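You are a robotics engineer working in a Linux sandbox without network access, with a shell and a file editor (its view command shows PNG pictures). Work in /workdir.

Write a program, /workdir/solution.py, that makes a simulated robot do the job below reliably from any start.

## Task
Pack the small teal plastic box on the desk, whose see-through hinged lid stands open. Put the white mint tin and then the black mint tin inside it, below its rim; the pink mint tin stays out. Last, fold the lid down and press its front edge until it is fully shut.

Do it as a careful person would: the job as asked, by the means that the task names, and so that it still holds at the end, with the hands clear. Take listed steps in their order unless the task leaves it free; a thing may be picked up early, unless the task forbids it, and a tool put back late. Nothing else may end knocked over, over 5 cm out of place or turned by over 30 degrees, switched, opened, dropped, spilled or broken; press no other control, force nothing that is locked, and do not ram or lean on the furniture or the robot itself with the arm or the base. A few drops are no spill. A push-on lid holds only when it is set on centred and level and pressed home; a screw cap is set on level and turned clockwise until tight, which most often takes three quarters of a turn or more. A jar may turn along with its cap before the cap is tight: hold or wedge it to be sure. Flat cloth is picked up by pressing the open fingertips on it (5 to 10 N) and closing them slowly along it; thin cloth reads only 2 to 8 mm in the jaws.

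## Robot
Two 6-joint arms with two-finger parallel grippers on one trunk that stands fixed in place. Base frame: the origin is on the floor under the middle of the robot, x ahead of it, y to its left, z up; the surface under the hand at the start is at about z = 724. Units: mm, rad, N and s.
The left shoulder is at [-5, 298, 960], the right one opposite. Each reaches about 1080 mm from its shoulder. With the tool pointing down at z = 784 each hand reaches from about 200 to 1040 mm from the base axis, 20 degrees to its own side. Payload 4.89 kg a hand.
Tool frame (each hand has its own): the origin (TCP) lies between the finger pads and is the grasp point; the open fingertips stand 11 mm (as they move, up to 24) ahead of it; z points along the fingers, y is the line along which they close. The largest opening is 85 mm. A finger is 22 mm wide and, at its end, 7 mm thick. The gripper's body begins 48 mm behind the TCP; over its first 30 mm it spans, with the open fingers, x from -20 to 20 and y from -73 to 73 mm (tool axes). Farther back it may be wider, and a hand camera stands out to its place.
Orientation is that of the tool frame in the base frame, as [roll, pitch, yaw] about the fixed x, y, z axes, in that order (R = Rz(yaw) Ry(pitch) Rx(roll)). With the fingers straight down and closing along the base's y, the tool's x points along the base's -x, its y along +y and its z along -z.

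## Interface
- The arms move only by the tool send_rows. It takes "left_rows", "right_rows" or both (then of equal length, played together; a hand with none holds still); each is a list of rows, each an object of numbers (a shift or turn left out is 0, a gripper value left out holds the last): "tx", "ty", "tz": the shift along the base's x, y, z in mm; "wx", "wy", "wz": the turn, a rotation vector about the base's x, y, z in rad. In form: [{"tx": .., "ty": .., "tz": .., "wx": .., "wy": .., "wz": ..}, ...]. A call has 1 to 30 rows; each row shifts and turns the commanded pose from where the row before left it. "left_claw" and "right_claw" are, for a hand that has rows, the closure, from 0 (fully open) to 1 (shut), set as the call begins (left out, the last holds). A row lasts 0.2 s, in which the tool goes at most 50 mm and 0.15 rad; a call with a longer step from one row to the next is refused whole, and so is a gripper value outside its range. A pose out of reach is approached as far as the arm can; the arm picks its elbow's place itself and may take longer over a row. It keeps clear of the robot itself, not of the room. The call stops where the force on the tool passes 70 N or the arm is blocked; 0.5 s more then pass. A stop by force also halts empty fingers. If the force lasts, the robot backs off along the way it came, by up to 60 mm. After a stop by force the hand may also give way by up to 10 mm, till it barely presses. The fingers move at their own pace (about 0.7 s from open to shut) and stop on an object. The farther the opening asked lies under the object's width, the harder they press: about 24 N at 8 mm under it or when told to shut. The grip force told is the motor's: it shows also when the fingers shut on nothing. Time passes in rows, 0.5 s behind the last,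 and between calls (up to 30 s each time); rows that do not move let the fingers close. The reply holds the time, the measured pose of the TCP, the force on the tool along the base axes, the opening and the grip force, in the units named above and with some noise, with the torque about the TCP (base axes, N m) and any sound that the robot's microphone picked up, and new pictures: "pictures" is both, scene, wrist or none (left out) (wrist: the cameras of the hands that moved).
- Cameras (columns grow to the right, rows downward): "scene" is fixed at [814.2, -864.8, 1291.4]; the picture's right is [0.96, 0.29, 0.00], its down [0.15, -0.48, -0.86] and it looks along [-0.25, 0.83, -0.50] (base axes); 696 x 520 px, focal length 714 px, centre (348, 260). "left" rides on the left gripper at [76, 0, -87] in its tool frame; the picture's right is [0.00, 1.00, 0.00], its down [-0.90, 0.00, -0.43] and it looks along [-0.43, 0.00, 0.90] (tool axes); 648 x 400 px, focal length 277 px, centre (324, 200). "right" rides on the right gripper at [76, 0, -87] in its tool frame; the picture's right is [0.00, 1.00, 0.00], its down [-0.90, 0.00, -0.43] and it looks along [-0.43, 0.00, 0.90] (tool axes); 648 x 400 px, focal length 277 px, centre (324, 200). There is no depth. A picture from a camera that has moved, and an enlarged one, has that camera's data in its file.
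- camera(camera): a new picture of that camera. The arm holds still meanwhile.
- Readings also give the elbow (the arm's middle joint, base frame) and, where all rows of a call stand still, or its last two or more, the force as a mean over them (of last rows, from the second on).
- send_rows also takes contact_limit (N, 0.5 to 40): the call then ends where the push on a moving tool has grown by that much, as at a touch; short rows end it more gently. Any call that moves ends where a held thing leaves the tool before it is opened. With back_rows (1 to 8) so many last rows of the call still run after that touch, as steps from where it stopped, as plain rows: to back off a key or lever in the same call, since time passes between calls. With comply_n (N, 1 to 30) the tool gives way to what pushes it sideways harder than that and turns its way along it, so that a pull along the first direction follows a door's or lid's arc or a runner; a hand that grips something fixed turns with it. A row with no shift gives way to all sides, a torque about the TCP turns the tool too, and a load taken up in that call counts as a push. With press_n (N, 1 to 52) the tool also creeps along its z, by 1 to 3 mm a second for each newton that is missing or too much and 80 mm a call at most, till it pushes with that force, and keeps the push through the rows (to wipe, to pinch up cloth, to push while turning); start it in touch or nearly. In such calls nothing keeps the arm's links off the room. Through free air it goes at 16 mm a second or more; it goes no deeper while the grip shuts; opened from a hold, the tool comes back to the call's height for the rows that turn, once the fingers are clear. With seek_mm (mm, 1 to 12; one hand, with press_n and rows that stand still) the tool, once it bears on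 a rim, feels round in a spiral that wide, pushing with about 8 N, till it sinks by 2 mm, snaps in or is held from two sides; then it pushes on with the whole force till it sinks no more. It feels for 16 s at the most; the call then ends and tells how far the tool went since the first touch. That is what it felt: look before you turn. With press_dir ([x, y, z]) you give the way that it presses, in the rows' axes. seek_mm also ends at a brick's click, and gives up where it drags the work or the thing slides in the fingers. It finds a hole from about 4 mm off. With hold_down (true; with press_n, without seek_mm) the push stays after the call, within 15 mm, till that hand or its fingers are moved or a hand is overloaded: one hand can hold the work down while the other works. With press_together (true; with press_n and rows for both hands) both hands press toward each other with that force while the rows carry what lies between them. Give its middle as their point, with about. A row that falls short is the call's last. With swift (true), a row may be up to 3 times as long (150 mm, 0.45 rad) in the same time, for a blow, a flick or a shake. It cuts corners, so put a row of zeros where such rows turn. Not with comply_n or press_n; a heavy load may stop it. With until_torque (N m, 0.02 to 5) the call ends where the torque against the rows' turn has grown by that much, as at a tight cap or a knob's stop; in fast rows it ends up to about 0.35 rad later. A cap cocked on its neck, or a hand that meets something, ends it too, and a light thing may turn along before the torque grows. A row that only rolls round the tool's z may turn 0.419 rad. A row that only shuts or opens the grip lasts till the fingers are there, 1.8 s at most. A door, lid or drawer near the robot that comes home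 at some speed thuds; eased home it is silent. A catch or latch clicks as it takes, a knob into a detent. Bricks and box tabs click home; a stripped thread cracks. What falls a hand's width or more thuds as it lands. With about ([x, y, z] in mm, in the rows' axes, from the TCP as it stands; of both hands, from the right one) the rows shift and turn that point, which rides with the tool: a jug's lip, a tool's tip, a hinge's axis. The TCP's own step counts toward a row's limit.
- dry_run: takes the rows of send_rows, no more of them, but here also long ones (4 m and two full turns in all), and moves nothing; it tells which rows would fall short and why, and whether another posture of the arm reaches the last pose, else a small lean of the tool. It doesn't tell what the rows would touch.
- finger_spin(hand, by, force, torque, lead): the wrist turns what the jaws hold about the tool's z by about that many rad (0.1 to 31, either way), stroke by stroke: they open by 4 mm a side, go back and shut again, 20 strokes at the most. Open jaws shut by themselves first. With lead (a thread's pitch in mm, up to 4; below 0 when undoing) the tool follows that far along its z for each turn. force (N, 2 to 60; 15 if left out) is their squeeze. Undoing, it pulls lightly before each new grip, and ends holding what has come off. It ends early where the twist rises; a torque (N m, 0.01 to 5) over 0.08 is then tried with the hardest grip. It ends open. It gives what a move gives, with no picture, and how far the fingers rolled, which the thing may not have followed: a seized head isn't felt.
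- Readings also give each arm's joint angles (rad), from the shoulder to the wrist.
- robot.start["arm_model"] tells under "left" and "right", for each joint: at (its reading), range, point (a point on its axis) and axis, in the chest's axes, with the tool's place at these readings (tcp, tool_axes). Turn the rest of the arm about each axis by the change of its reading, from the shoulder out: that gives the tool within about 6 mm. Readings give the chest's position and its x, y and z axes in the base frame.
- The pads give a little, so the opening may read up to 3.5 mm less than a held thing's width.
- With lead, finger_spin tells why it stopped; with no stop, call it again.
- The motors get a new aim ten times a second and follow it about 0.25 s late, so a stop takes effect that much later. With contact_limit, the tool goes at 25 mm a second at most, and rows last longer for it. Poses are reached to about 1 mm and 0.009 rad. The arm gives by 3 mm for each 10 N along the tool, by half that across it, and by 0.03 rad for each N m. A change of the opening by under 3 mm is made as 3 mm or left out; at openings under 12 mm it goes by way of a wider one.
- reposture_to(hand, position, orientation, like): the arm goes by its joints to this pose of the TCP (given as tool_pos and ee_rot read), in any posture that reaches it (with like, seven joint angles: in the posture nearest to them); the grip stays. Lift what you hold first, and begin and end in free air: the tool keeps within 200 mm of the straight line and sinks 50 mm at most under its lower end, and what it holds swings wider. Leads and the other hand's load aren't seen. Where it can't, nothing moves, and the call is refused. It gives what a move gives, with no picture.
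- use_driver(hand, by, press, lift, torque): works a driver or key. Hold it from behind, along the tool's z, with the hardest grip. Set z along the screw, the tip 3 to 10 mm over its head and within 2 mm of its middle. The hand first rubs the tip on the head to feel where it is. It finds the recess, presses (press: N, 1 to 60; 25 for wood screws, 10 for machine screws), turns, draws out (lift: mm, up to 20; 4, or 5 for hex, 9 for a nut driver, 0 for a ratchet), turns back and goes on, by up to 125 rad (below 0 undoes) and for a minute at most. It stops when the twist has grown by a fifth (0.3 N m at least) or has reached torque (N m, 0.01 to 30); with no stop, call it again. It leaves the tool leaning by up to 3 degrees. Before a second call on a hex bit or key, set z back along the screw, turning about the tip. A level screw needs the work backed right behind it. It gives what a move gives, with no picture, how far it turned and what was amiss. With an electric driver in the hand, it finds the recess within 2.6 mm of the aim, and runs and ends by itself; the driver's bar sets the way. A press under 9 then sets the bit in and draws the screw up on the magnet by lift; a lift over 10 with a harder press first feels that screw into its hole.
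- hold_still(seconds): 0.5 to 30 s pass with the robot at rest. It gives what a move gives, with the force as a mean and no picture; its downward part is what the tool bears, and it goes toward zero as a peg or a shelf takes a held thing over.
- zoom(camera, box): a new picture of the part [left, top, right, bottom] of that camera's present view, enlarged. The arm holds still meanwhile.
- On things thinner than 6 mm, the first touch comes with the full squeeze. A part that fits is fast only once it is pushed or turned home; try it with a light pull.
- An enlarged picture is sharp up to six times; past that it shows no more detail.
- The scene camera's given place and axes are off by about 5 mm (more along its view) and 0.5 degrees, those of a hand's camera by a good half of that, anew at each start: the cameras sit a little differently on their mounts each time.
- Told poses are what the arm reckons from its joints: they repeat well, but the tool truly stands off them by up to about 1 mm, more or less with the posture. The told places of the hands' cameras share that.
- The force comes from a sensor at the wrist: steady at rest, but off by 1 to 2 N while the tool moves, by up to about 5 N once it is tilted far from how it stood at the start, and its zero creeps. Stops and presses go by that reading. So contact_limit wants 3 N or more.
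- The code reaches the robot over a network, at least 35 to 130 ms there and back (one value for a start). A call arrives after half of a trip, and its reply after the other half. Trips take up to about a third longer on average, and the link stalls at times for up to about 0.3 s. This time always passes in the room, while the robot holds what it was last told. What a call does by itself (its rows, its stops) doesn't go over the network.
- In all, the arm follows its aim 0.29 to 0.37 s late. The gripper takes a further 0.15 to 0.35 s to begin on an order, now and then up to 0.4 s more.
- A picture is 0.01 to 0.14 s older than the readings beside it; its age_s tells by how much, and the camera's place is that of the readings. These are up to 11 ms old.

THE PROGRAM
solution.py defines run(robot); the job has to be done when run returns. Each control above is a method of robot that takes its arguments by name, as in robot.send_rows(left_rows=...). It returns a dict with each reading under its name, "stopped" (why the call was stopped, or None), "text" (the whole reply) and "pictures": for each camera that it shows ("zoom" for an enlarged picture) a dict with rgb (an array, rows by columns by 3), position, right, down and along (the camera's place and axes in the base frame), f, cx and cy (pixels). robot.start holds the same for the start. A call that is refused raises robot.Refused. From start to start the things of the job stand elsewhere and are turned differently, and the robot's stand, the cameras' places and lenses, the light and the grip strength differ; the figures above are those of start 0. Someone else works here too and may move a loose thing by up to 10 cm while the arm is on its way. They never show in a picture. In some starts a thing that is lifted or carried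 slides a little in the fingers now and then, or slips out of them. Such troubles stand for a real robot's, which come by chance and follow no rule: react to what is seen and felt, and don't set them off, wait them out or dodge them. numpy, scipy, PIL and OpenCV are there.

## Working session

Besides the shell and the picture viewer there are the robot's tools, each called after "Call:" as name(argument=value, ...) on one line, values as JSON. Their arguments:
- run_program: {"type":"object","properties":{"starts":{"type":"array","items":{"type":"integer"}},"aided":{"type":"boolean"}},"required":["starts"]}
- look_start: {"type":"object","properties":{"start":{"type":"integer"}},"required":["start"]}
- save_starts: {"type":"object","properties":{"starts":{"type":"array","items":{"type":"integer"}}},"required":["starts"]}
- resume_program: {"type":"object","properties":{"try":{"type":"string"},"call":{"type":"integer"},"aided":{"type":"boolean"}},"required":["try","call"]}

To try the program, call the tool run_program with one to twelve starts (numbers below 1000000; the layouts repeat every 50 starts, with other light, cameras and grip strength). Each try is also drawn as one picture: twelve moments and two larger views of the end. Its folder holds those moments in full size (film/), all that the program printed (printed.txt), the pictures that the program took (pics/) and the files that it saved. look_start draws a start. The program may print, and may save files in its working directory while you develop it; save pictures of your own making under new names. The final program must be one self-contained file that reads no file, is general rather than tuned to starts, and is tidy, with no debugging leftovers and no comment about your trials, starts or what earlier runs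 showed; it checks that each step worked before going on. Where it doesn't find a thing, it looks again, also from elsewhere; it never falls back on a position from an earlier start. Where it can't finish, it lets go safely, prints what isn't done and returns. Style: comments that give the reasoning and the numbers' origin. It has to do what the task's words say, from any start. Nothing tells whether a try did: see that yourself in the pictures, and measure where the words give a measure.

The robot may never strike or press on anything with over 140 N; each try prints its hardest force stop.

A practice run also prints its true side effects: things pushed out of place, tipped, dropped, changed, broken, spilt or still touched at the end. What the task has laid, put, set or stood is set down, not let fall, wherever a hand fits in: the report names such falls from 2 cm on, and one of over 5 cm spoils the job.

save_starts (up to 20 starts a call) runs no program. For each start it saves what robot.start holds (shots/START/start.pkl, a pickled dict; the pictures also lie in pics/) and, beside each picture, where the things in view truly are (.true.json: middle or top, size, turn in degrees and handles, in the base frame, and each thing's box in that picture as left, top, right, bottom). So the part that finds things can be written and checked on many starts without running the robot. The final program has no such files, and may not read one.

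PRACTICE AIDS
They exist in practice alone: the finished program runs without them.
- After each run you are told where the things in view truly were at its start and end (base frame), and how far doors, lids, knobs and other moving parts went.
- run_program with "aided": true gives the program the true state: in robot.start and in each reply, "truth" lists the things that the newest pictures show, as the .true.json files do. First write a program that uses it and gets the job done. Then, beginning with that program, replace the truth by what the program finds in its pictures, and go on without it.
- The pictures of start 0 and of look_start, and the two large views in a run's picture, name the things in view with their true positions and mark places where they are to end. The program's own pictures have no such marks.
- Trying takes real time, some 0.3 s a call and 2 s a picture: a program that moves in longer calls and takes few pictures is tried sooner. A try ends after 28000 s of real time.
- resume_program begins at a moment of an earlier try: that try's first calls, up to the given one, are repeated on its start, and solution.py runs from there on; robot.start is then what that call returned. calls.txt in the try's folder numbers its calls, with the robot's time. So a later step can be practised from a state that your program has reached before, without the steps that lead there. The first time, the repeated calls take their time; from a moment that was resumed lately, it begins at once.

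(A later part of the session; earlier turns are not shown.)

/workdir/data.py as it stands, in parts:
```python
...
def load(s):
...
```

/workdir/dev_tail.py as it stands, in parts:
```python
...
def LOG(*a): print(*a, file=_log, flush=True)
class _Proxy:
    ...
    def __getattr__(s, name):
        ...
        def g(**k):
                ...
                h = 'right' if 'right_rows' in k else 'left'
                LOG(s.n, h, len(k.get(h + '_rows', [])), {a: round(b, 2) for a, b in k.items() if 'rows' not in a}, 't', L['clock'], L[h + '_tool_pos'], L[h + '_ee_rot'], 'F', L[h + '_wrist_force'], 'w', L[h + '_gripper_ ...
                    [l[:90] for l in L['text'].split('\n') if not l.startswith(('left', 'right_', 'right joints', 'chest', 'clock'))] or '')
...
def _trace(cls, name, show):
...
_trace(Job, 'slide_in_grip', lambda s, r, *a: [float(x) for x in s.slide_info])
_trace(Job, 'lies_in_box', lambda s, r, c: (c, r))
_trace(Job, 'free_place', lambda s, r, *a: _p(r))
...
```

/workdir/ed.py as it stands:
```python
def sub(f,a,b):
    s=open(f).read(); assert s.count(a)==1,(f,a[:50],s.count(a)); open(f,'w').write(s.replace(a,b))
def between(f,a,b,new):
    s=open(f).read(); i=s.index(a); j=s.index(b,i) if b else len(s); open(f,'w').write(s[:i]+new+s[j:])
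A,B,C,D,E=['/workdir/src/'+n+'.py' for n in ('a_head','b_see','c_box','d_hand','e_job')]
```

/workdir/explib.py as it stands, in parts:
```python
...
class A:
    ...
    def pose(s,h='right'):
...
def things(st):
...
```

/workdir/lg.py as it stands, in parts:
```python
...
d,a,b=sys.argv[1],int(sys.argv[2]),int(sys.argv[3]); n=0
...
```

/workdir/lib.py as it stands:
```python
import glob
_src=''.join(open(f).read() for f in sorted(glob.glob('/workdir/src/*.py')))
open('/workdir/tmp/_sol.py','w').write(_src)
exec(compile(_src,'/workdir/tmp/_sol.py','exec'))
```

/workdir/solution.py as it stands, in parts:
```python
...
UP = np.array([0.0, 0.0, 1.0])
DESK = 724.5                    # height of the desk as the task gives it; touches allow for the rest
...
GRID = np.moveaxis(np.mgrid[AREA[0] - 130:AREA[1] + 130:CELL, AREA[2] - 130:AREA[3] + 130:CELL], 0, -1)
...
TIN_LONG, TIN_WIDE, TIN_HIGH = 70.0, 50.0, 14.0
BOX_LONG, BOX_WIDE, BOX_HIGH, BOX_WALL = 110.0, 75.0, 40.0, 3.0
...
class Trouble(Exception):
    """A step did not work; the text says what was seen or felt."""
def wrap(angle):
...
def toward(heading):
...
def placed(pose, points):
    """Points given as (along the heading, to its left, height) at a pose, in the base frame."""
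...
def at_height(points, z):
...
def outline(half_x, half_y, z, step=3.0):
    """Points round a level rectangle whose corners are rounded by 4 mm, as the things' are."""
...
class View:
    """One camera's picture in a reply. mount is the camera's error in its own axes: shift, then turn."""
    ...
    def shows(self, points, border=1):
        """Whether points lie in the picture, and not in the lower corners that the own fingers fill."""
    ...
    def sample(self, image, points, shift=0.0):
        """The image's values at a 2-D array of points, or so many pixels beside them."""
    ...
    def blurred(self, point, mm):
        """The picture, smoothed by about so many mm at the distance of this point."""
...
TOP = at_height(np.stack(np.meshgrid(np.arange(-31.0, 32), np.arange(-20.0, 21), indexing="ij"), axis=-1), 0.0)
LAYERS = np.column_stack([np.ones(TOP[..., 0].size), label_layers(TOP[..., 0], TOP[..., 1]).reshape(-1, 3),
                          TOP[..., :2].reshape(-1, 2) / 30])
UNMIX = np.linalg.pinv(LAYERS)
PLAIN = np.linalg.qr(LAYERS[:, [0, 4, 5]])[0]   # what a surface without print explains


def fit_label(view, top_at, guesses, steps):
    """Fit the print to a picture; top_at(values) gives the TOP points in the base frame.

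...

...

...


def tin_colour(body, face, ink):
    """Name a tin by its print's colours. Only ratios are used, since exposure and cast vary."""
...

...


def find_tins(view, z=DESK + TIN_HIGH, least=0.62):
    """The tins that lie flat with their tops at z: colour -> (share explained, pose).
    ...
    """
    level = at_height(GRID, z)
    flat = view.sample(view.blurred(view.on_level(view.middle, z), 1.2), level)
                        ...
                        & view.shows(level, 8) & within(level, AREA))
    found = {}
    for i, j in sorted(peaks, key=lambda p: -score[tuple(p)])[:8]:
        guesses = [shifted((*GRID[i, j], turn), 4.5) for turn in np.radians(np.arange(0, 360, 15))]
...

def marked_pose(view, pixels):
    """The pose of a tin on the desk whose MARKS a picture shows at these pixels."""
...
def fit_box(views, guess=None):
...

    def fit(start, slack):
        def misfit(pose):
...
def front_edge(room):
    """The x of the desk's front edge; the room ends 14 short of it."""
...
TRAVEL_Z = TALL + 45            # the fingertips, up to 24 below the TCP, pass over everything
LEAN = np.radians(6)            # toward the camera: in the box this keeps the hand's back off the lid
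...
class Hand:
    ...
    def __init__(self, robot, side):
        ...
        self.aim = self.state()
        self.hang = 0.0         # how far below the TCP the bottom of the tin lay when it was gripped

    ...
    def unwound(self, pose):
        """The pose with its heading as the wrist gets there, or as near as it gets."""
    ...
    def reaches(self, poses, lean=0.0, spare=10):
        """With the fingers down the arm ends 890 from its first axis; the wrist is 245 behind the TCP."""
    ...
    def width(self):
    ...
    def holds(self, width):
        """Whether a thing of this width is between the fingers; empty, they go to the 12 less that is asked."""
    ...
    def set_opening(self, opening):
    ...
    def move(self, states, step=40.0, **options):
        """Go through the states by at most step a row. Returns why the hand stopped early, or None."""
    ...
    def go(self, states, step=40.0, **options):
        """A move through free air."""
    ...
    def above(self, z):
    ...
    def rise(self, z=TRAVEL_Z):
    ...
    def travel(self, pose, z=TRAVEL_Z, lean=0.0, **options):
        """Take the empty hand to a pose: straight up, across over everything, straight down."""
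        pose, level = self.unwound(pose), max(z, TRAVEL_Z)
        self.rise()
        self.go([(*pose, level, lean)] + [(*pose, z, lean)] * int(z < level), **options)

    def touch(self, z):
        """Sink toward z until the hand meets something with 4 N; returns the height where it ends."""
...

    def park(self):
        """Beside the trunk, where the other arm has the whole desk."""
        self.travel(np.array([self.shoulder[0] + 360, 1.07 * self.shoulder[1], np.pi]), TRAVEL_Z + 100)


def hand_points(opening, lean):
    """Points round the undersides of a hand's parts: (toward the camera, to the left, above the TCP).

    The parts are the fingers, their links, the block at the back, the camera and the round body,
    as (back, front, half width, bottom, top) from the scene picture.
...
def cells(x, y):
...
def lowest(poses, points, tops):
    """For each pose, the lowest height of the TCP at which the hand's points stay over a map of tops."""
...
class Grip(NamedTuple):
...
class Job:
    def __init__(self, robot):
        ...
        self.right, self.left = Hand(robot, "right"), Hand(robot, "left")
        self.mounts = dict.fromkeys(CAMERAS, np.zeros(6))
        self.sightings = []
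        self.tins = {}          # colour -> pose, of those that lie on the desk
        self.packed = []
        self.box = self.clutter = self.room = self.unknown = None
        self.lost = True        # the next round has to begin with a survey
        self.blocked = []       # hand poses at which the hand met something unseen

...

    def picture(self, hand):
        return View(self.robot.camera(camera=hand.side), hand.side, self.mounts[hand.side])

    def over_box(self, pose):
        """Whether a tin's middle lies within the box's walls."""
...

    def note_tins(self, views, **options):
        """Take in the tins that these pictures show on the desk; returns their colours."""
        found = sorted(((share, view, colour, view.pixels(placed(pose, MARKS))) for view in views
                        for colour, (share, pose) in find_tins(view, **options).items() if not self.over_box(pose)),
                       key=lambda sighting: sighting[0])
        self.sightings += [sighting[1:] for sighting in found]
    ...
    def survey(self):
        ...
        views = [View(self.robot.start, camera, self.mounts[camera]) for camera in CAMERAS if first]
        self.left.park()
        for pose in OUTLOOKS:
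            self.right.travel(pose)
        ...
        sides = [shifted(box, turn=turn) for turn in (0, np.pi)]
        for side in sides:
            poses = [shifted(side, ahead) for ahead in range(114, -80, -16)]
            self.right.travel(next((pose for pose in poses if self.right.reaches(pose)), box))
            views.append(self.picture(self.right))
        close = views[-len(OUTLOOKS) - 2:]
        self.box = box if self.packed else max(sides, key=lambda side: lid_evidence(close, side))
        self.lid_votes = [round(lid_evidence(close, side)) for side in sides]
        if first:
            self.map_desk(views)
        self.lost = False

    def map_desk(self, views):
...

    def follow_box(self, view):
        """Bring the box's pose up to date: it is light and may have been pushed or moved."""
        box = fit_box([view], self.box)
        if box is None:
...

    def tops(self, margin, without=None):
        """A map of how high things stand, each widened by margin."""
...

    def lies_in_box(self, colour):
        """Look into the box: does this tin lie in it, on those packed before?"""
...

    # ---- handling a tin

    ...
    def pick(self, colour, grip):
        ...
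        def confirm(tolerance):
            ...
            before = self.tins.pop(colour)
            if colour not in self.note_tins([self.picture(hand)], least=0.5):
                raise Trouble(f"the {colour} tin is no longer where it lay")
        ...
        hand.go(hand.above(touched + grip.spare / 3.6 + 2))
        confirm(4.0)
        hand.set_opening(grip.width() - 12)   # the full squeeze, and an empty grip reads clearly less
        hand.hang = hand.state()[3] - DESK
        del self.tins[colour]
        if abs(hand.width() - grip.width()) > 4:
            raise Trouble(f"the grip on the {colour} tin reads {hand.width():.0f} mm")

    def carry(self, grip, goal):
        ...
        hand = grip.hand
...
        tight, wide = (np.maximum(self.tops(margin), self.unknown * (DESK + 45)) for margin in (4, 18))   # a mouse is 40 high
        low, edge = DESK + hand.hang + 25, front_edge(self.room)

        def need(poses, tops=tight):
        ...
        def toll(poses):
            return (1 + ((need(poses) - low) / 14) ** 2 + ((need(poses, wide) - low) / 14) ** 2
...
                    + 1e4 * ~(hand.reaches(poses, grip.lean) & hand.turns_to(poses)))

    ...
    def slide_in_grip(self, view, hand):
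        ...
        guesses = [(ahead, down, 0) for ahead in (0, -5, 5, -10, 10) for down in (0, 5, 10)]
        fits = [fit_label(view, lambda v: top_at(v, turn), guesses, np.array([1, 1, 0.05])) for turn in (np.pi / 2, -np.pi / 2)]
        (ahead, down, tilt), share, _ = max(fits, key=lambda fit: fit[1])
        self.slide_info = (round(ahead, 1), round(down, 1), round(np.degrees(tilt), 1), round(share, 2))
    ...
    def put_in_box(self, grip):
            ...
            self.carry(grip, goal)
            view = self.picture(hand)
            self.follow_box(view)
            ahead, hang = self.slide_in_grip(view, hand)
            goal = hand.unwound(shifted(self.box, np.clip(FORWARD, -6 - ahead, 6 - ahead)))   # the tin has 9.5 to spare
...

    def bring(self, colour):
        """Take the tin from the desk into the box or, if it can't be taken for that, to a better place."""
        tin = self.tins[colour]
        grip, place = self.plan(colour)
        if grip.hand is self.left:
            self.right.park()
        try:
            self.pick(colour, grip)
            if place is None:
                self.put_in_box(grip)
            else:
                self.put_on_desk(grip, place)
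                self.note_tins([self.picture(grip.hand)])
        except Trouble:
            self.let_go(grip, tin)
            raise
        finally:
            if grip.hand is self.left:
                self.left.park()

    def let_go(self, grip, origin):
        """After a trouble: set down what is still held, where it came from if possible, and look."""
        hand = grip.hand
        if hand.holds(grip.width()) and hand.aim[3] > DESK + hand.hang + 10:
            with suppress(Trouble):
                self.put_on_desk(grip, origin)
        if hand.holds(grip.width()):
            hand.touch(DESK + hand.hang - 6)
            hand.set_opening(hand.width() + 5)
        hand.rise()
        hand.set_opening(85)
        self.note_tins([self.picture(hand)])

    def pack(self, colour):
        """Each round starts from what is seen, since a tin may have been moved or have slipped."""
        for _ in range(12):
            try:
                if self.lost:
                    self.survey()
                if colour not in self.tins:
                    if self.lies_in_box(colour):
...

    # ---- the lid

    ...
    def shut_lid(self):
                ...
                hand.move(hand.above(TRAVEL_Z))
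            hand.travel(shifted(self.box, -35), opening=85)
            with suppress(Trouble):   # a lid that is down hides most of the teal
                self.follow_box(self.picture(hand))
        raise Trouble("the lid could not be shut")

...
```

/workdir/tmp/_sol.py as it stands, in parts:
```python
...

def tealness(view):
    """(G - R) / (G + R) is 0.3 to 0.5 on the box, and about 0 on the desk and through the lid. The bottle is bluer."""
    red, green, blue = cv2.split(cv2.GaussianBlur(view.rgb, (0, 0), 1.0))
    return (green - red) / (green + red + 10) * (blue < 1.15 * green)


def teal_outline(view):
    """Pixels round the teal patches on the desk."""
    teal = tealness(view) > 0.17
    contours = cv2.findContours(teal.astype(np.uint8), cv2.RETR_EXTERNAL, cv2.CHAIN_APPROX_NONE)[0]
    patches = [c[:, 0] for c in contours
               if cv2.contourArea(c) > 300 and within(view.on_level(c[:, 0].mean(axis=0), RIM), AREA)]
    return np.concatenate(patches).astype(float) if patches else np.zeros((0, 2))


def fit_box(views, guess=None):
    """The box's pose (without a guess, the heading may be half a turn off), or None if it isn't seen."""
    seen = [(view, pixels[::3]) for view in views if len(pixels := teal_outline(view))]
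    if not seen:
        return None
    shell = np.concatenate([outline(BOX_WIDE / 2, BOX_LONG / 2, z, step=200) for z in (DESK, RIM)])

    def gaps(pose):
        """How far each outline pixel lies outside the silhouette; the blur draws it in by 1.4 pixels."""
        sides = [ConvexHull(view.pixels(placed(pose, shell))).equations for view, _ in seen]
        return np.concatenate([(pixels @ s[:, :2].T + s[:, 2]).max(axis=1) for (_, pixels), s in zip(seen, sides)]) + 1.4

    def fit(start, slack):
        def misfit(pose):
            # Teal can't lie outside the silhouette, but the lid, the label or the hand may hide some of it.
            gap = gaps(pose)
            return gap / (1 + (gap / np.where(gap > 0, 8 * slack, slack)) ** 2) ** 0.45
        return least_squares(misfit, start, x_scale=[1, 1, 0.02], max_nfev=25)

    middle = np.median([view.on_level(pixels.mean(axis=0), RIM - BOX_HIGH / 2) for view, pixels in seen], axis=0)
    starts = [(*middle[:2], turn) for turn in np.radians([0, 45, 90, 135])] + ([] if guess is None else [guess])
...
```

```bash
cd /workdir && python3 - <<'EOF'
from ed import *
between(C,'def tealness','    if not seen:','''def tealness(view):
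    """The green that is over and above a mix of grey and the desk's colour, as a share of the brightness.

    It is 0.3 to 0.5 on the box and about 0 on the desk, on the blue bottle and through the lid.
    Taking off the median removes the camera's cast.
    """
    red, green, blue = cv2.split(cv2.GaussianBlur(view.rgb, (0, 0), 1.0))
    excess = (green - 0.43 * red - 0.57 * blue) / ((red + green + blue) / 3 + 10)
    return excess - np.median(excess)


def teal_outline(view):
    """Pixels round the largest teal patch on the desk. The shaded foot of a wall is only faintly teal."""
    teal = tealness(view)
    teal = ndimage.binary_propagation(ndimage.binary_opening(teal > 0.2, iterations=3), mask=ndimage.binary_opening(teal > 0.085))
    contours = cv2.findContours(teal.astype(np.uint8), cv2.RETR_EXTERNAL, cv2.CHAIN_APPROX_NONE)[0]
    patches = [c[:, 0] for c in contours
               if cv2.contourArea(c) > 300 and within(view.on_level(c[:, 0].mean(axis=0), RIM), AREA)]
    return max(patches, key=cv2.contourArea, default=np.zeros((0, 2))).astype(float)


def fit_box(views, guess=None):
    """The box's pose (without a guess, the heading may be half a turn off), or None if it isn't seen."""
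    seen = [(view, pixels[::3]) for view in views if len(pixels := teal_outline(view))]
''')
sub(C,'''    gap = gaps(pose)
    fit_box.info = (np.mean(abs(gap) < 1.5).round(2), np.sum(abs(gap) < 1.5), np.mean(gap > 3).round(2))
    return pose if np.mean(abs(gap) < 1.5) > 0.2 and np.mean(gap > 3) < 0.1 else None
''','''    gap = gaps(pose)
    gap = gap[gap < 40]   # the rest is on other teal things in the room
    fit_box.info = (np.mean(abs(gap) < 2).round(2), np.sum(abs(gap) < 2), np.mean(gap > 4).round(2))
    return pose if np.sum(abs(gap) < 2) > max(30, 0.2 * len(gap)) and np.mean(gap > 4) < 0.1 else None
''')
sub(C,"draws it in by 1.4 pixels","draws it in by a pixel")
sub(C,"zip(seen, sides)]) + 1.4","zip(seen, sides)]) + 1")
EOF
cat > t19.py <<'E'
from t18 import *; import t14
test(fit_box,2.5)
for d in sorted(glob.glob('runs/01[0-9]_start*')):
    R,views,th=t14.get(d); th={t['name']:t for t in th}; b,l=th['buttons box']['centre'],th['buttons box lid']['centre']; pose=np.array([*b[:2],np.arctan2(b[1]-l[1],b[0]-l[0])])
    p=fit_box(views[3:9]); print(d[5:],offset(pose,p).round(1),[float(x) for x in fit_box.info],[round(lid_evidence(views[3:],shifted(pose,turn=t))) for t in (0,np.pi)],end=' | ')
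E
python3 t19.py | cut -c1-1500; for s in 31 12 37; do echo; echo "== $s"; python3 lg.py 011_start$s 0 400 | grep -E "cam |STOP[0-9]*held|!!|choose|free_place" | sed -E 's/ lid\[[^ ]*//; s/ F \[.*\[STOP/ [STOP/' | awk '{k=$0; sub(/^[0-9]+ /,"",k); gsub(/ tin\[8[27]0,[0-9]+,732\]-160.0\/0/,"",k); if (!(k in seen)) {seen[k]=1; print $1, k}}' | cut -c1-130 | head -28; done
```

```text
   009_start23 61 [-4.4  0.  -0.9] [0.63, 85.0, 0.0]
   009_start23 66 [-2.7  0.3 -0.8] [0.64, 87.0, 0.0]
   009_start23 71 [-3.5  0.3 -1.3] [0.64, 87.0, 0.0]
   009_start23 90 [-4.3 -0.  -0.8] [0.64, 87.0, 0.0]
   009_start23 95 [-3.5  0.  -1.1] [0.64, 86.0, 0.0]
low 52 mean [-0.95 -0.1  -0.11  0.44 91.19  0.  ] sd [1.1  0.43 0.5 ] min [ 0.33 77.  ] max 0.0
high 41 mean [ 4.7000e-01 -1.0000e-02 -1.4000e-01  9.9000e-01  1.2583e+02  0.0000e+00] sd [0.61 0.59 0.32] min [  0.89 114.  ] max 0.0
010_start14 [ 0.2 -0.2] [0.69, 438.0, 0.0] [178, -158] | 010_start18 [0.4 0.5] [0.64, 243.0, 0.0] [155, -74] | 010_start19 [0.3 0.2] [0.76, 383.0, 0.0] [197, -46] | 010_start23 [-1.6 -0.7] [0.69, 412.0, 0.05] [88, -152] | 010_start29 [0.2 0.2] [0.76, 342.0, 0.01] [132, -77] | 010_start31 [ 0.  -1.5] [0.66, 353.0, 0.01] [176, -56] | 010_start33 [ 1.1 -0.4] [0.82, 417.0, 0.0] [178, -77] | 010_start7 [-1.3  0.9] [0.88, 449.0, 0.0] [71, -109] | 011_start12 [ 0.2 -0.5] [0.67, 369.0, 0.0] [207, -209] | 011_start17 [1.2 1.1] [0.87, 456.0, 0.0] [156, -67] | 011_start31 [-0.2 -1.6] [0.66, 355.0, 0.01] [178, -56] | 011_start33 [ 1.1 -0.4] [0.82, 418.0, 0.0] [178, -79] | 011_start37 [-0.4  0.1] [0.74, 320.0, 0.0] [83, -117] | 011_start39 [-0.2  0.1] [0.8, 369.0, 0.0] [84, -122] | 011_start53 [-0.3 -1. ] [0.91, 498.0, 0.0] [65, -84] | 011_start8 [0.3 0.4] [0.71, 312.0, 0.0] [124, -200] | 

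== 31
3 cam tin[644,80,732]70.0/0 box[791,-180,745]93.0/0 tin[694,-201,732]75.0/0
==   == choose (white,(R,1.57,0.0,11.0,0.1))
26 R 30 {} t 52.5 [649.9,13.0,767.7] [-3.14,0.112,-1.937] [STOP5held]
29 cam tin[649,60,732]68.0/0 box[791,-180,745]93.0/0 tin[694,-201,732]75.0/0
39 cam tin[793,-180,773]-178.0/0 box[791,-180,745]93.0/0 tin[694,-201,732]75.0/0
!!   !! follow_box the box isnt seen where it stood
46 cam tin[649,61,732]69.0/0 box[791,-180,745]93.0/0 tin[719,-137,732]17.0/0
72 R 30 {} t 152.5 [644.1,-177.6,768.4] [-3.14,0.107,-1.705] [STOP14held]
75 cam tin[642,-128,732]82.0/0 box[791,-180,745]93.0/0 tin[719,-137,732]17.0/0
==   == choose (white,None)
==   == choose (white,(R,0.0,0.0,11.0,0.0))
==   == free_place [654.0,-42.0,-180.0]
87 cam tin[654,-41,732]90.0/0 box[791,-180,745]93.0/0 tin[719,-137,732]17.0/0
97 cam tin[795,-180,776]-178.0/3 box[791,-180,745]93.0/0 tin[719,-137,732]17.0/0
104 cam tin[793,-180,736]-179.0/0 box[791,-180,745]93.0/0 tin[719,-137,732]17.0/0
==   == choose (black,None)

== 12
3 cam tin[693,190,732]29.0/0 box[732,-121,745]-158.0/0 tin[804,-9,732]27.0/0
==   == choose (white,(R,1.57,0.0,11.0,0.1))
26 cam tin[730,-117,783]-68.0/0 box[732,-121,745]-158.0/0 tin[804,-9,732]27.0/0
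!!   !! follow_box the box isnt seen where it stood
32 cam tin[692,190,732]29.0/0 box[732,-121,745]-158.0/0 tin[804,-9,732]27.0/0
58 cam tin[731,-117,775]-68.0/4 box[732,-121,745]-158.0/0 tin[804,-9,732]27.0/0
59 R 27 {} t 118.5 [695.3,-37.6,788.9] [-3.14,0.108,1.925] [STOP6held]
62 cam tin[705,-75,751]-71.0/67 box[732,-121,745]-158.0/0 tin[804,-9,732]27.0/0
==   == choose (white,None)
==   == choose (white,(R,0.0,8.0,11.0,0.26))
==   == free_place [702.0,-10.0,60.0]

== 37
3 cam tin[702,127,732]-107.0/0 box[718,-330,745]140.0/0 tin[724,6,732]86.0/0
==   == choose (white,(R,1.57,0.0,11.0,0.1))
26 cam tin[721,-328,782]-130.0/0 box[718,-330,745]140.0/0 tin[724,6,732]86.0/0
!!   !! follow_box the box isnt seen where it stood
27 R 29 {} t 59.1 [759.7,-201.6,768.6] [3.14,0.106,0.764] [STOP9held]
30 cam tin[765,-239,732]-137.0/0 box[718,-330,745]140.0/0 tin[724,6,732]86.0/0
49 cam tin[765,-239,732]-137.0/0 box[695,-281,745]152.0/0 tin[724,6,732]86.0/0
56 cam tin[721,-327,783]-130.0/0 box[694,-291,745]142.0/0 tin[724,6,732]86.0/0
62 cam tin[765,-240,732]-137.0/0 box[694,-291,745]142.0/0 tin[724,6,732]86.0/0
88 cam tin[696,-287,783]-127.0/0 box[694,-291,745]142.0/0 tin[724,6,732]86.0/0
94 cam tin[765,-241,732]-136.0/0 box[694,-291,745]142.0/0 tin[724,6,732]86.0/0
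120 cam tin[696,-288,783]-128.0/0 box[694,-291,745]142.0/0 tin[724,6,732]86.0/0
126 cam tin[765,-242,732]-136.0/0 box[694,-291,745]142.0/0 tin[724,6,732]86.0/0
152 cam tin[697,-289,783]-128.0/0 box[694,-291,745]142.0/0 tin[724,6,732]86.0/0
158 cam tin[766,-242,732]-136.0/0 box[694,-291,745]142.0/0 tin[724,6,732]86.0/0
184 cam tin[697,-288,783]-128.0/1 box[694,-291,745]142.0/0 tin[724,6,732]86.0/0
190 cam tin[766,-243,732]-136.0/0 box[694,-291,745]142.0/0 tin[724,6,732]86.0/0
216 cam tin[696,-288,783]-127.0/0 box[694,-291,745]142.0/0 tin[724,6,732]86.0/0
222 cam tin[766,-244,732]-136.0/0 box[694,-291,745]142.0/0 tin[724,6,732]86.0/0
248 cam tin[696,-288,783]-128.0/1 box[694,-291,745]142.0/0 tin[724,6,732]86.0/0
254 cam tin[766,-245,732]-135.0/0 box[694,-291,745]142.0/0 tin[724,6,732]86.0/0
280 cam tin[697,-288,783]-127.0/0 box[694,-291,745]142.0/0 tin[724,6,732]86.0/0
286 cam tin[766,-244,732]-135.0/0 box[694,-291,745]142.0/0 tin[724,6,732]86.0/0
318 cam tin[767,-245,732]-135.0/0 box[694,-291,745]142.0/0 tin[724,6,732]86.0/0
344 cam tin[697,-288,782]-128.0/0 box[694,-291,745]142.0/0 tin[724,6,732]86.0/0
350 cam tin[768,-244,732]-135.0/0 box[694,-291,745]142.0/0 tin[724,6,732]86.0/0
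376 cam tin[698,-286,783]-128.0/0 box[694,-291,745]142.0/0 tin[724,6,732]86.0/0
382 cam tin[769,-244,732]-135.0/0 box[694,-291,745]142.0/0 tin[724,6,732]86.0/0
```

```bash
cd /workdir && python3 - <<'EOF'
from ed import *
# ---- seeing
between(B,'def fit_label','def tin_colour','''def fit_label(views, top_at, guesses, steps):
    """Fit the print to pictures; top_at(values) gives the TOP points in the base frame.

    Starts from the best of the guesses; steps are the values' changes that move the top by about 1 mm.
    Returns the values, the share of each picture's pattern that the print explains, and the tin's
    colour (None if this is no tin).
    """
    images = [view.blurred(top_at(guesses[0]).mean(axis=(0, 1)), 1.1) for view in views]

    def colours(values):
        top = top_at(values)
        return np.array([view.sample(image, top).reshape(-1, 3) for view, image in zip(views, images)])

    def misfit(values):
        seen = colours(values)
        pattern = np.linalg.norm(seen - PLAIN @ (PLAIN.T @ seen), axis=(1, 2), keepdims=True)
        return np.ravel((seen - LAYERS @ (UNMIX @ seen)) / (pattern + 1e-3))

    values = np.array(min(guesses, key=lambda g: np.sum(misfit(g) ** 2)), float)
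    for _ in range(15):   # Gauss-Newton, with slopes over a whole step: the picture is grainy
        slopes = np.array([misfit(values + d) - misfit(values - d) for d in np.diag(steps) / 2]).T
        change = np.clip(np.linalg.lstsq(slopes, -misfit(values), rcond=None)[0], -2, 2)
        values += change * steps
        if abs(change).max() < 0.03:
            break
    shares = 1 - np.sum(misfit(values).reshape(len(views), -1) ** 2, axis=1)
    body, face, ink = (UNMIX @ colours(values)[np.argmax(shares)])[:3]
    return values, shares, tin_colour(body, body + face, body + ink)


''')
between(B,'def find_tins','    level = at_height(GRID, z)','''def find_faces(view, z):
    """Places on the level z that look like the bear's face, the likeliest first.

    It is a spot 22 mm across that is yellower than any of the tins round it.
    """
''')
between(B,'    found = {}\n    for i, j in sorted','def marked_pose','''    return [level[i, j] for i, j in sorted(peaks, key=lambda p: -score[tuple(p)])[:8]]


def find_tins(view, least=0.62):
    """The tins that lie flat on the desk: colour -> (share explained, pose).

    The print explains 0.75 and more on a tin, somewhat less from very close, and under 0.6 on other things.
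    """
    top, found = TOP + (DESK + TIN_HIGH) * UP, {}
    for x, y, _ in find_faces(view, DESK + TIN_HIGH):
        guesses = [shifted((x, y, heading), FACE) for heading in HEADINGS]
        pose, (share,), colour = fit_label([view], lambda p: placed(p, top), guesses, np.array([1, 1, 0.04]))
        if colour and share > found.get(colour, (least,))[0] and view.shows(placed(pose, top)).all():
            found[colour] = (share, pose)
    return found


def find_in_space(views, colour):
    """A tin however it lies: the middle of its top and its axes, or None.

    One picture finds the print; the others then settle how far away it is and which way it tilts.
    """
    def top_at(values):   # the place of the face, then heading, pitch and roll
        return (TOP + [FACE, 0, 0]) @ Rotation.from_euler("ZYX", values[3:]).as_matrix().T + values[:3]

    steps = np.array([1, 1, 1.5, 0.04, 0.06, 0.08])
    tilts = [(0, 0)] + [np.radians(angle) * axis for angle in (-70, -50, -25, 25, 50, 70) for axis in np.eye(2)]
    fits = []
    for view in views:
        for face in find_faces(view, DESK + 25)[:4]:
            guesses = [(*face, heading, *tilt) for heading in HEADINGS for tilt in tilts]
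            values, (share,), seen = fit_label([view], top_at, guesses, steps)
            if seen == colour and share > 0.5:
                guesses = [(*view.on_level(view.pixels(values[:3]), DESK + height), values[3], *tilt)
                           for height in range(14, 57, 6) for tilt in (values[4:], *tilts)]
                fits.append(fit_label(views, top_at, guesses, steps))
    if not fits:
        return None
    values, shares, _ = max(fits, key=lambda fit: np.sum(fit[1] ** 2))
    clear = [view for view, share in zip(views, shares) if share > 0.75 * shares.max()]   # no wall or lid in the way
    values, shares, seen = fit_label(clear, top_at, [values], steps)
    find_in_space.info = shares.round(2).tolist()
    if seen != colour or shares.max() < 0.55:
        return None
    return top_at(values).mean(axis=(0, 1)), Rotation.from_euler("ZYX", values[3:]).as_matrix().T


''')
sub(B,"PLAIN = np.linalg.qr(LAYERS[:, [0, 4, 5]])[0]   # what a surface without print explains\n","PLAIN = np.linalg.qr(LAYERS[:, [0, 4, 5]])[0]   # what a surface without print explains\nFACE = 4.5                      # the middle of the face, with its ears, lies this far behind the tin's\nHEADINGS = np.radians(np.arange(0, 360, 15))\n")
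# ---- box
between(C,'def fit_box(','    def fit(start','''def outside_box(view, pixels, pose):
    """How far each outline pixel lies outside the box's silhouette; the blur draws it in by a pixel."""
    sides = ConvexHull(view.pixels(placed(pose, SHELL))).equations
    return (pixels @ sides[:, :2].T + sides[:, 2]).max(axis=1) + 1


def fit_box(views, guess=None):
    """The box's pose (without a guess, the heading may be half a turn off), or None if it isn't seen."""
    seen = [(view, pixels[::3]) for view in views if len(pixels := teal_outline(view))]
    if not seen:
        return None

    def gaps(pose):
        return np.concatenate([outside_box(view, pixels, pose) for view, pixels in seen])

''')
s=open(C).read(); open(C,'w').write("SHELL = np.concatenate([outline(BOX_WIDE / 2, BOX_LONG / 2, z, step=200) for z in (DESK, RIM)])\n\n\n"+s)
# ---- hands
sub(D,"        self.hang = 0.0 ","        self.other, self.parked = None, False\n        self.hang = 0.0 ")
sub(D,'''        """Take the empty hand to a pose: straight up, across over everything, straight down."""
''','''        """Take the empty hand to a pose: straight up, across over everything, straight down."""
        self.other.park()
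        self.parked = False
''')
between(D,"    def park(self)","def hand_points",'''    def park(self):
        """Beside the trunk, where the other arm has the whole desk."""
        if not self.parked:
            self.rise()
            self.go((*self.unwound(np.array([self.shoulder[0] + 360, 1.07 * self.shoulder[1], np.pi])), TRAVEL_Z + 100, 0.0))
            self.parked = True


''')
# ---- job
sub(E,"        self.mounts = dict.fromkeys","        self.right.other, self.left.other = self.left, self.right\n        self.mounts = dict.fromkeys")
sub(E,"        self.blocked = [] ","        self.doubt = None       # where the tin was last let go of or missed\n        self.blocked = [] ")
between(E,"    def picture(","    def over_box",'''    def picture(self, camera):
        return View(self.robot.camera(camera=camera), camera, self.mounts[camera])

    def look_from(self, pose):
        """A picture from the open right hand at this pose, or as near to it as the arm reaches."""
        hand = self.right
        inward = np.append(hand.shoulder - pose[:2], 0) / 100
        hand.travel(next(pose + k * inward for k in range(100) if hand.reaches(pose + k * inward)), opening=85)
        return self.picture("right")

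''')
sub(E,"def note_tins(self, views, **options):","def note_tins(self, views, without=None, **options):")
sub(E,"find_tins(view, **options).items() if not self.over_box(pose)),","find_tins(view, **options).items()\n                        if colour != without and not self.over_box(pose)),")
between(E,"        self.left.park()\n        for pose in OUTLOOKS","        self.tins = {}\n        self.note","        views += [self.look_from(pose) for pose in OUTLOOKS]\n")
between(E,"        for side in sides:\n            poses","        close = views[-len(OUTLOOKS) - 2","        views += [self.look_from(shifted(side, 114)) for side in sides]\n")
sub(E,"        if first:\n            self.map_desk(views)\n        self.lost = False\n","        self.follow_box([self.look_from(shifted(self.box, -35))])   # the camera is then over the front wall\n        if first:\n            self.map_desk(views)\n        self.lost = False\n")
sub(E,"def follow_box(self, view):","def follow_box(self, views):")
sub(E,"box = fit_box([view], self.box)","box = fit_box(views, self.box)")
sub(E,"    def tops(",'''    def check_box(self):
        """The hand's camera can't see the box from the tin. The arm may hide teal from the fixed one, but not add any."""
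        view = self.picture("scene")
        gaps = outside_box(view, teal_outline(view), self.box)
        self.check_info = len(gaps), np.sum((gaps > 8) & (gaps < 80)), gaps.max(initial=0).round(1)
        if np.sum((gaps > 8) & (gaps < 80)) > 25:   # 8 pixels are 11 mm there
            self.lost = True
            raise Trouble("the box has been moved")

    def tops(''')
between(E,"    def lies_in_box","    # ---- handling a tin",'''    def examine(self, colour):
        """Look at the doubtful place from four sides. Returns whether the tin lies flat in the box.

        One that lies flat on the desk is noted; one that leans on something is nudged flat.
        """
        x, y = self.doubt[:2]
        views = [self.look_from(np.array([x + 70 * ahead, y - 26 * side, side * np.pi / 2]))   # cameras at 70, 50 from it
                 for ahead, side in ((1, 1), (-1, 1), (-1, -1), (1, -1))]
        if np.hypot(*offset(self.box, self.doubt)) < 130:
            self.follow_box(views)
        self.tins.pop(colour, None)
        found = find_in_space(views, colour)
        if found is None:
            self.survey()
            self.doubt = self.tins.get(colour, self.box)
            raise Trouble(f"the {colour} tin isn't seen where it was last")
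        top, axes = found
        self.examine_info = top.round(1).tolist(), offset(self.box, top).round().tolist(), round(np.degrees(np.arccos(axes[2, 2]))), find_in_space.info
        inside = self.over_box(top)
        level = DESK + TIN_HIGH + inside * (BOX_WALL + TIN_HIGH * len(self.packed))
        flat = axes[2, 2] > np.cos(np.radians(9)) and top[2] < level + 4.5   # an end on another tin makes 12 degrees and 7 mm
        self.note_tins(views, without=None if flat else colour)
        if not flat:
            self.nudge(colour, top)
        elif not inside:
            self.doubt = None
            self.tins.setdefault(colour, np.array([*top[:2], np.arctan2(axes[0, 1], axes[0, 0])]))
        return flat and inside

''')
sub(E,"self.note_tins([self.picture(hand)], least=0.5)","self.note_tins([self.picture(hand.side)], least=0.5)")
sub(E,"        confirm(4.0)\n","        self.check_box()\n        confirm(4.0)\n")
sub(E,'''        low, edge = DESK + hand.hang + 25, front_edge(self.room)
''','''        low, edge, near = DESK + hand.hang + 25, front_edge(self.room), self.tops(30)
''')
sub(E,'''        points = np.vstack([hand_points(grip.width(), grip.lean), outline(*grip.half_size(), -hand.hang, step=6) - [grip.ahead, 0, 0]])
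''','''        tin = outline(*grip.half_size(), -hand.hang, step=6) - [grip.ahead, 0, 0]
        points = np.vstack([hand_points(grip.width(), grip.lean), tin])
''')
sub(E,"                    + np.maximum(edge + 35 - poses[..., 0], 0)\n","                    + 2 * (lowest(poses, tin, near) > DESK) + np.maximum(edge + 35 - poses[..., 0], 0)\n")
sub(E,"fits = [fit_label(view, lambda","fits = [fit_label([view], lambda")
sub(E,"(ahead, down, tilt), share, _ = max(fits, key=lambda fit: fit[1])","(ahead, down, tilt), (share,), _ = max(fits, key=lambda fit: fit[1][0])")
sub(E,"            view = self.picture(hand)\n            self.follow_box(view)\n","            view = self.picture(hand.side)\n            self.follow_box([view])\n")
sub(E,'''        del self.tins[colour]
        raise Trouble(f"no hand can get at the {colour} tin")
''','''        return None, None

    def nudge(self, colour, top):
        """Press the shut fingertips on a tin's top and slide it: over the box to its middle, else to where there is room."""
        if self.over_box(top):
            hand, goal = self.right, shifted(self.box, FORWARD)
            start = placed(self.box, [*np.maximum(offset(self.box, top), [FORWARD, -np.inf]), 0])
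            heading, lean = self.box[2], LEAN
        else:
            tops = self.tops(4, colour)
            free = ndimage.distance_transform_edt((tops == 0) & ~self.unknown & (GRID[..., 0] > front_edge(self.room)))
            way = max(map(toward, HEADINGS), key=lambda w: sum(free[cells(*(top + far * w)[:2])] for far in (30, 60, 80)))
            start, goal = top + 4 * way, top + 64 * way
            line = np.linspace(start, goal, 5)
            hand = self.right if self.right.reaches(line).all() else self.left

            def clash(stance):
                """How far the hand would have to stay over the tin to clear the rest; on a tie, upright is better."""
                poses = at_height(line + 24 * np.sin(stance[1]) * toward(stance[0]), stance[0])
                height = max(lowest(poses, hand_points(0, stance[1]), tops).max(), DESK + TIN_HIGH)
                return height + stance[1] + abs(wrap(stance[0] - np.pi)) / 10 + 1000 * (not hand.reaches(poses, stance[1]).all())

            heading, lean = min(product(HEADINGS, np.radians([0, 15, 30])), key=clash)
        start, goal = (hand.unwound(at_height(place + 24 * np.sin(lean) * toward(heading), heading)) for place in (start, goal))
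        self.nudge_info = start.round(1).tolist(), goal.round(1).tolist(), round(np.degrees(lean))
        self.doubt = goal
        hand.travel(start, top[2] + 65, lean, opening=0)
        hand.touch(DESK + TIN_HIGH + 18)
        hand.move((*goal[:2], *hand.aim[2:]), step=3, press_n=4.0, press_dir=[0, 0, -1])
        hand.move(hand.above(RIM + 45), step=15)
''')
between(E,"    def bring(","    # ---- the lid",'''    def bring(self, colour):
        """Take the tin from the desk into the box or, if it can't be taken for that, to a better place."""
        tin = self.tins[colour]
        grip, place = self.plan(colour)
        if grip is None:
            self.nudge(colour, at_height(tin, DESK + TIN_HIGH))
            return
        try:
            self.pick(colour, grip)
            if place is None:
                self.put_in_box(grip)
            else:
                self.put_on_desk(grip, place)
        except (Trouble, self.robot.Refused):
            self.let_go(grip, tin)
            raise
        finally:
            self.doubt = self.tins.get(colour, grip.hand.aim)

    def let_go(self, grip, origin):
        """After a trouble: set down what is still held, where it came from if possible."""
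        hand = grip.hand
        if hand.holds(grip.width()) and hand.aim[3] > DESK + hand.hang + 10:
            with suppress(Trouble):
                self.put_on_desk(grip, origin)
        if hand.holds(grip.width()):
            hand.touch(DESK + hand.hang - 6)
            hand.set_opening(hand.width() + 5)
        hand.rise()

    def pack(self, colour):
        """Each round starts from what is seen, since a tin may have been moved or have slipped."""
        self.doubt = None
        for _ in range(16):
            try:
                if self.lost or (self.doubt is None and colour not in self.tins):
                    self.survey()
                if self.doubt is not None and self.examine(colour):
                    self.packed.append(colour)
                    return
                if self.doubt is None and colour in self.tins:
                    self.bring(colour)
            except (Trouble, self.robot.Refused) as trouble:
                print(f"Trying again: {trouble}")
        raise Trouble(f"the {colour} tin could not be put into the box")

''')
sub(E,'''            hand.travel(shifted(self.box, -35), opening=85)
            with suppress(Trouble):   # a lid that is down hides most of the teal
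                self.follow_box(self.picture(hand))
''','''            with suppress(Trouble):   # a lid that is down hides most of the teal
                self.follow_box([self.look_from(shifted(self.box, -35))])
''')
T='dev_tail.py'
sub(T,"_trace(Job, 'lies_in_box', lambda s, r, c: (c, r))","_trace(Job, 'examine', lambda s, r, c: (c, r, s.examine_info))\n_trace(Job, 'nudge', lambda s, r, *a: s.nudge_info)\n_trace(Job, 'check_box', lambda s, r: s.check_info)")
sub(T,"for a, b in k.items() if 'rows' not in a}","for a, b in k.items() if 'rows' not in a and a != 'press_dir'}")
open('dev_drop.py','w').write('''

# ======== development only: let each tin fall once near the box's wall, to practise the recovery
_rng = None
_carry = Job.carry
_dropped = set()
def _c(self, grip, goal):
    global _rng
    if _rng is None: _rng = np.random.default_rng(int(abs(self.robot.start['pictures']['scene']['position'][0]) * 10))
    if len(self.packed) in _dropped or np.hypot(*offset(self.box, goal)) > 10: return _carry(self, grip, goal)
    _dropped.add(len(self.packed))
    hand = grip.hand; go = hand.go; d = _rng.uniform(12, 62)
    def cut(route, step):
        hand.go = go
        fine = np.concatenate([np.linspace(a, b, 20) for a, b in zip(route, route[1:])])
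        far = np.hypot(*offset(self.box, fine).T); k = np.nonzero(far > d)[0][-1]
        go(np.vstack([route[:k // 20 + 1], fine[k]]), step=step)
        hand.set_opening(85); LOG('  ## dropped at', offset(self.box, fine[k]).round(), round(fine[k, 3]))
    hand.go = cut
    _carry(self, grip, goal)
Job.carry = _c
''')
EOF
cat > build.sh <<'E'
#!/bin/bash
cd /workdir; cat src/*.py > solution.py; [ "$1" = final ] || cat dev_tail.py >> solution.py; [ "$1" = drop ] && cat dev_drop.py >> solution.py; python3 -m py_compile solution.py && wc -l solution.py
E
cat > t20.py <<'E'
from lib import *; import pickle,time,re
# the leaning tin of 011_start12, and flat ones
R=pickle.load(open('runs/011_start12/rec.pkl','rb')); rec=dict(R['rec']); ns=[n for n in rec if n!='start' and 62<=n<=82]
views=[View(rec[n],'right',R['mounts']['right']) for n in ns]; print(ns,[v.position.round() for v in views])
for c in ('white','black'):
    t=time.time(); f=find_in_space(views,c); print(c,f and (f[0].round(1),f[1][2].round(2),np.degrees(np.arccos(f[1][2,2]))),find_in_space.info,time.time()-t)
E
python3 t20.py; python3 t10.py | cut -c1-150; ./build.sh drop
```

```text
[62, 65, 67, 69, 71, 73, 75, 77, 79, 81] [array([ 665.,   39., 1030.]), array([ 718., -256., 1039.]), array([ 606., -332., 1039.]), array([ 721., -304., 1038.]), array([ 721.,  -34., 1039.]), array([ 606.,   79., 1039.]), array([ 718.,   53., 1039.]), array([ 660.,   53., 1038.]), array([ 804., -296., 1038.]), array([661.,  25., 891.])]
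white None [0.94, 0.91, 0.76, 0.7, 0.69] 5.069643259048462
black (array([804.2,  -8.9, 738.6]), array([ 0.01, -0.  ,  1.  ]), np.float64(0.3132353107228721)) [0.92, 0.91, 0.94, 0.91, 0.88, 0.91, 0.93, 0.87, 0.89] 4.043622016906738
(3, 'black') right [ 1.6  8.  11.   0.4] place [ 734.  -106.     4.7] from [ 789.  -202.     4.6] len 154 rows 11 turn 0.1 maxz 770 minx 67 0.14
8 arc (16, 4)
18 arc (16, 2)
23 arc (np.float64(14.142135623730951), 88)
(23, 'white') left [ 0.  0. 11.  0.] place [702.   86.    3.1] from [779.  135.    3.1] len 95 rows 7 turn 0.0 maxz 770 minx 27 0.13
31 arc (np.float64(16.0), 8)
(31, 'black') right [ 0.   8.  11.   0.3] place [ 654.  -282.     2.6] from [ 694.  -201.     2.9] len 107 rows 8 turn -0.3 maxz 770 minx 22 0.11
37 arc (16, 3)
39 arc (16, 87)
1153 solution.py
```

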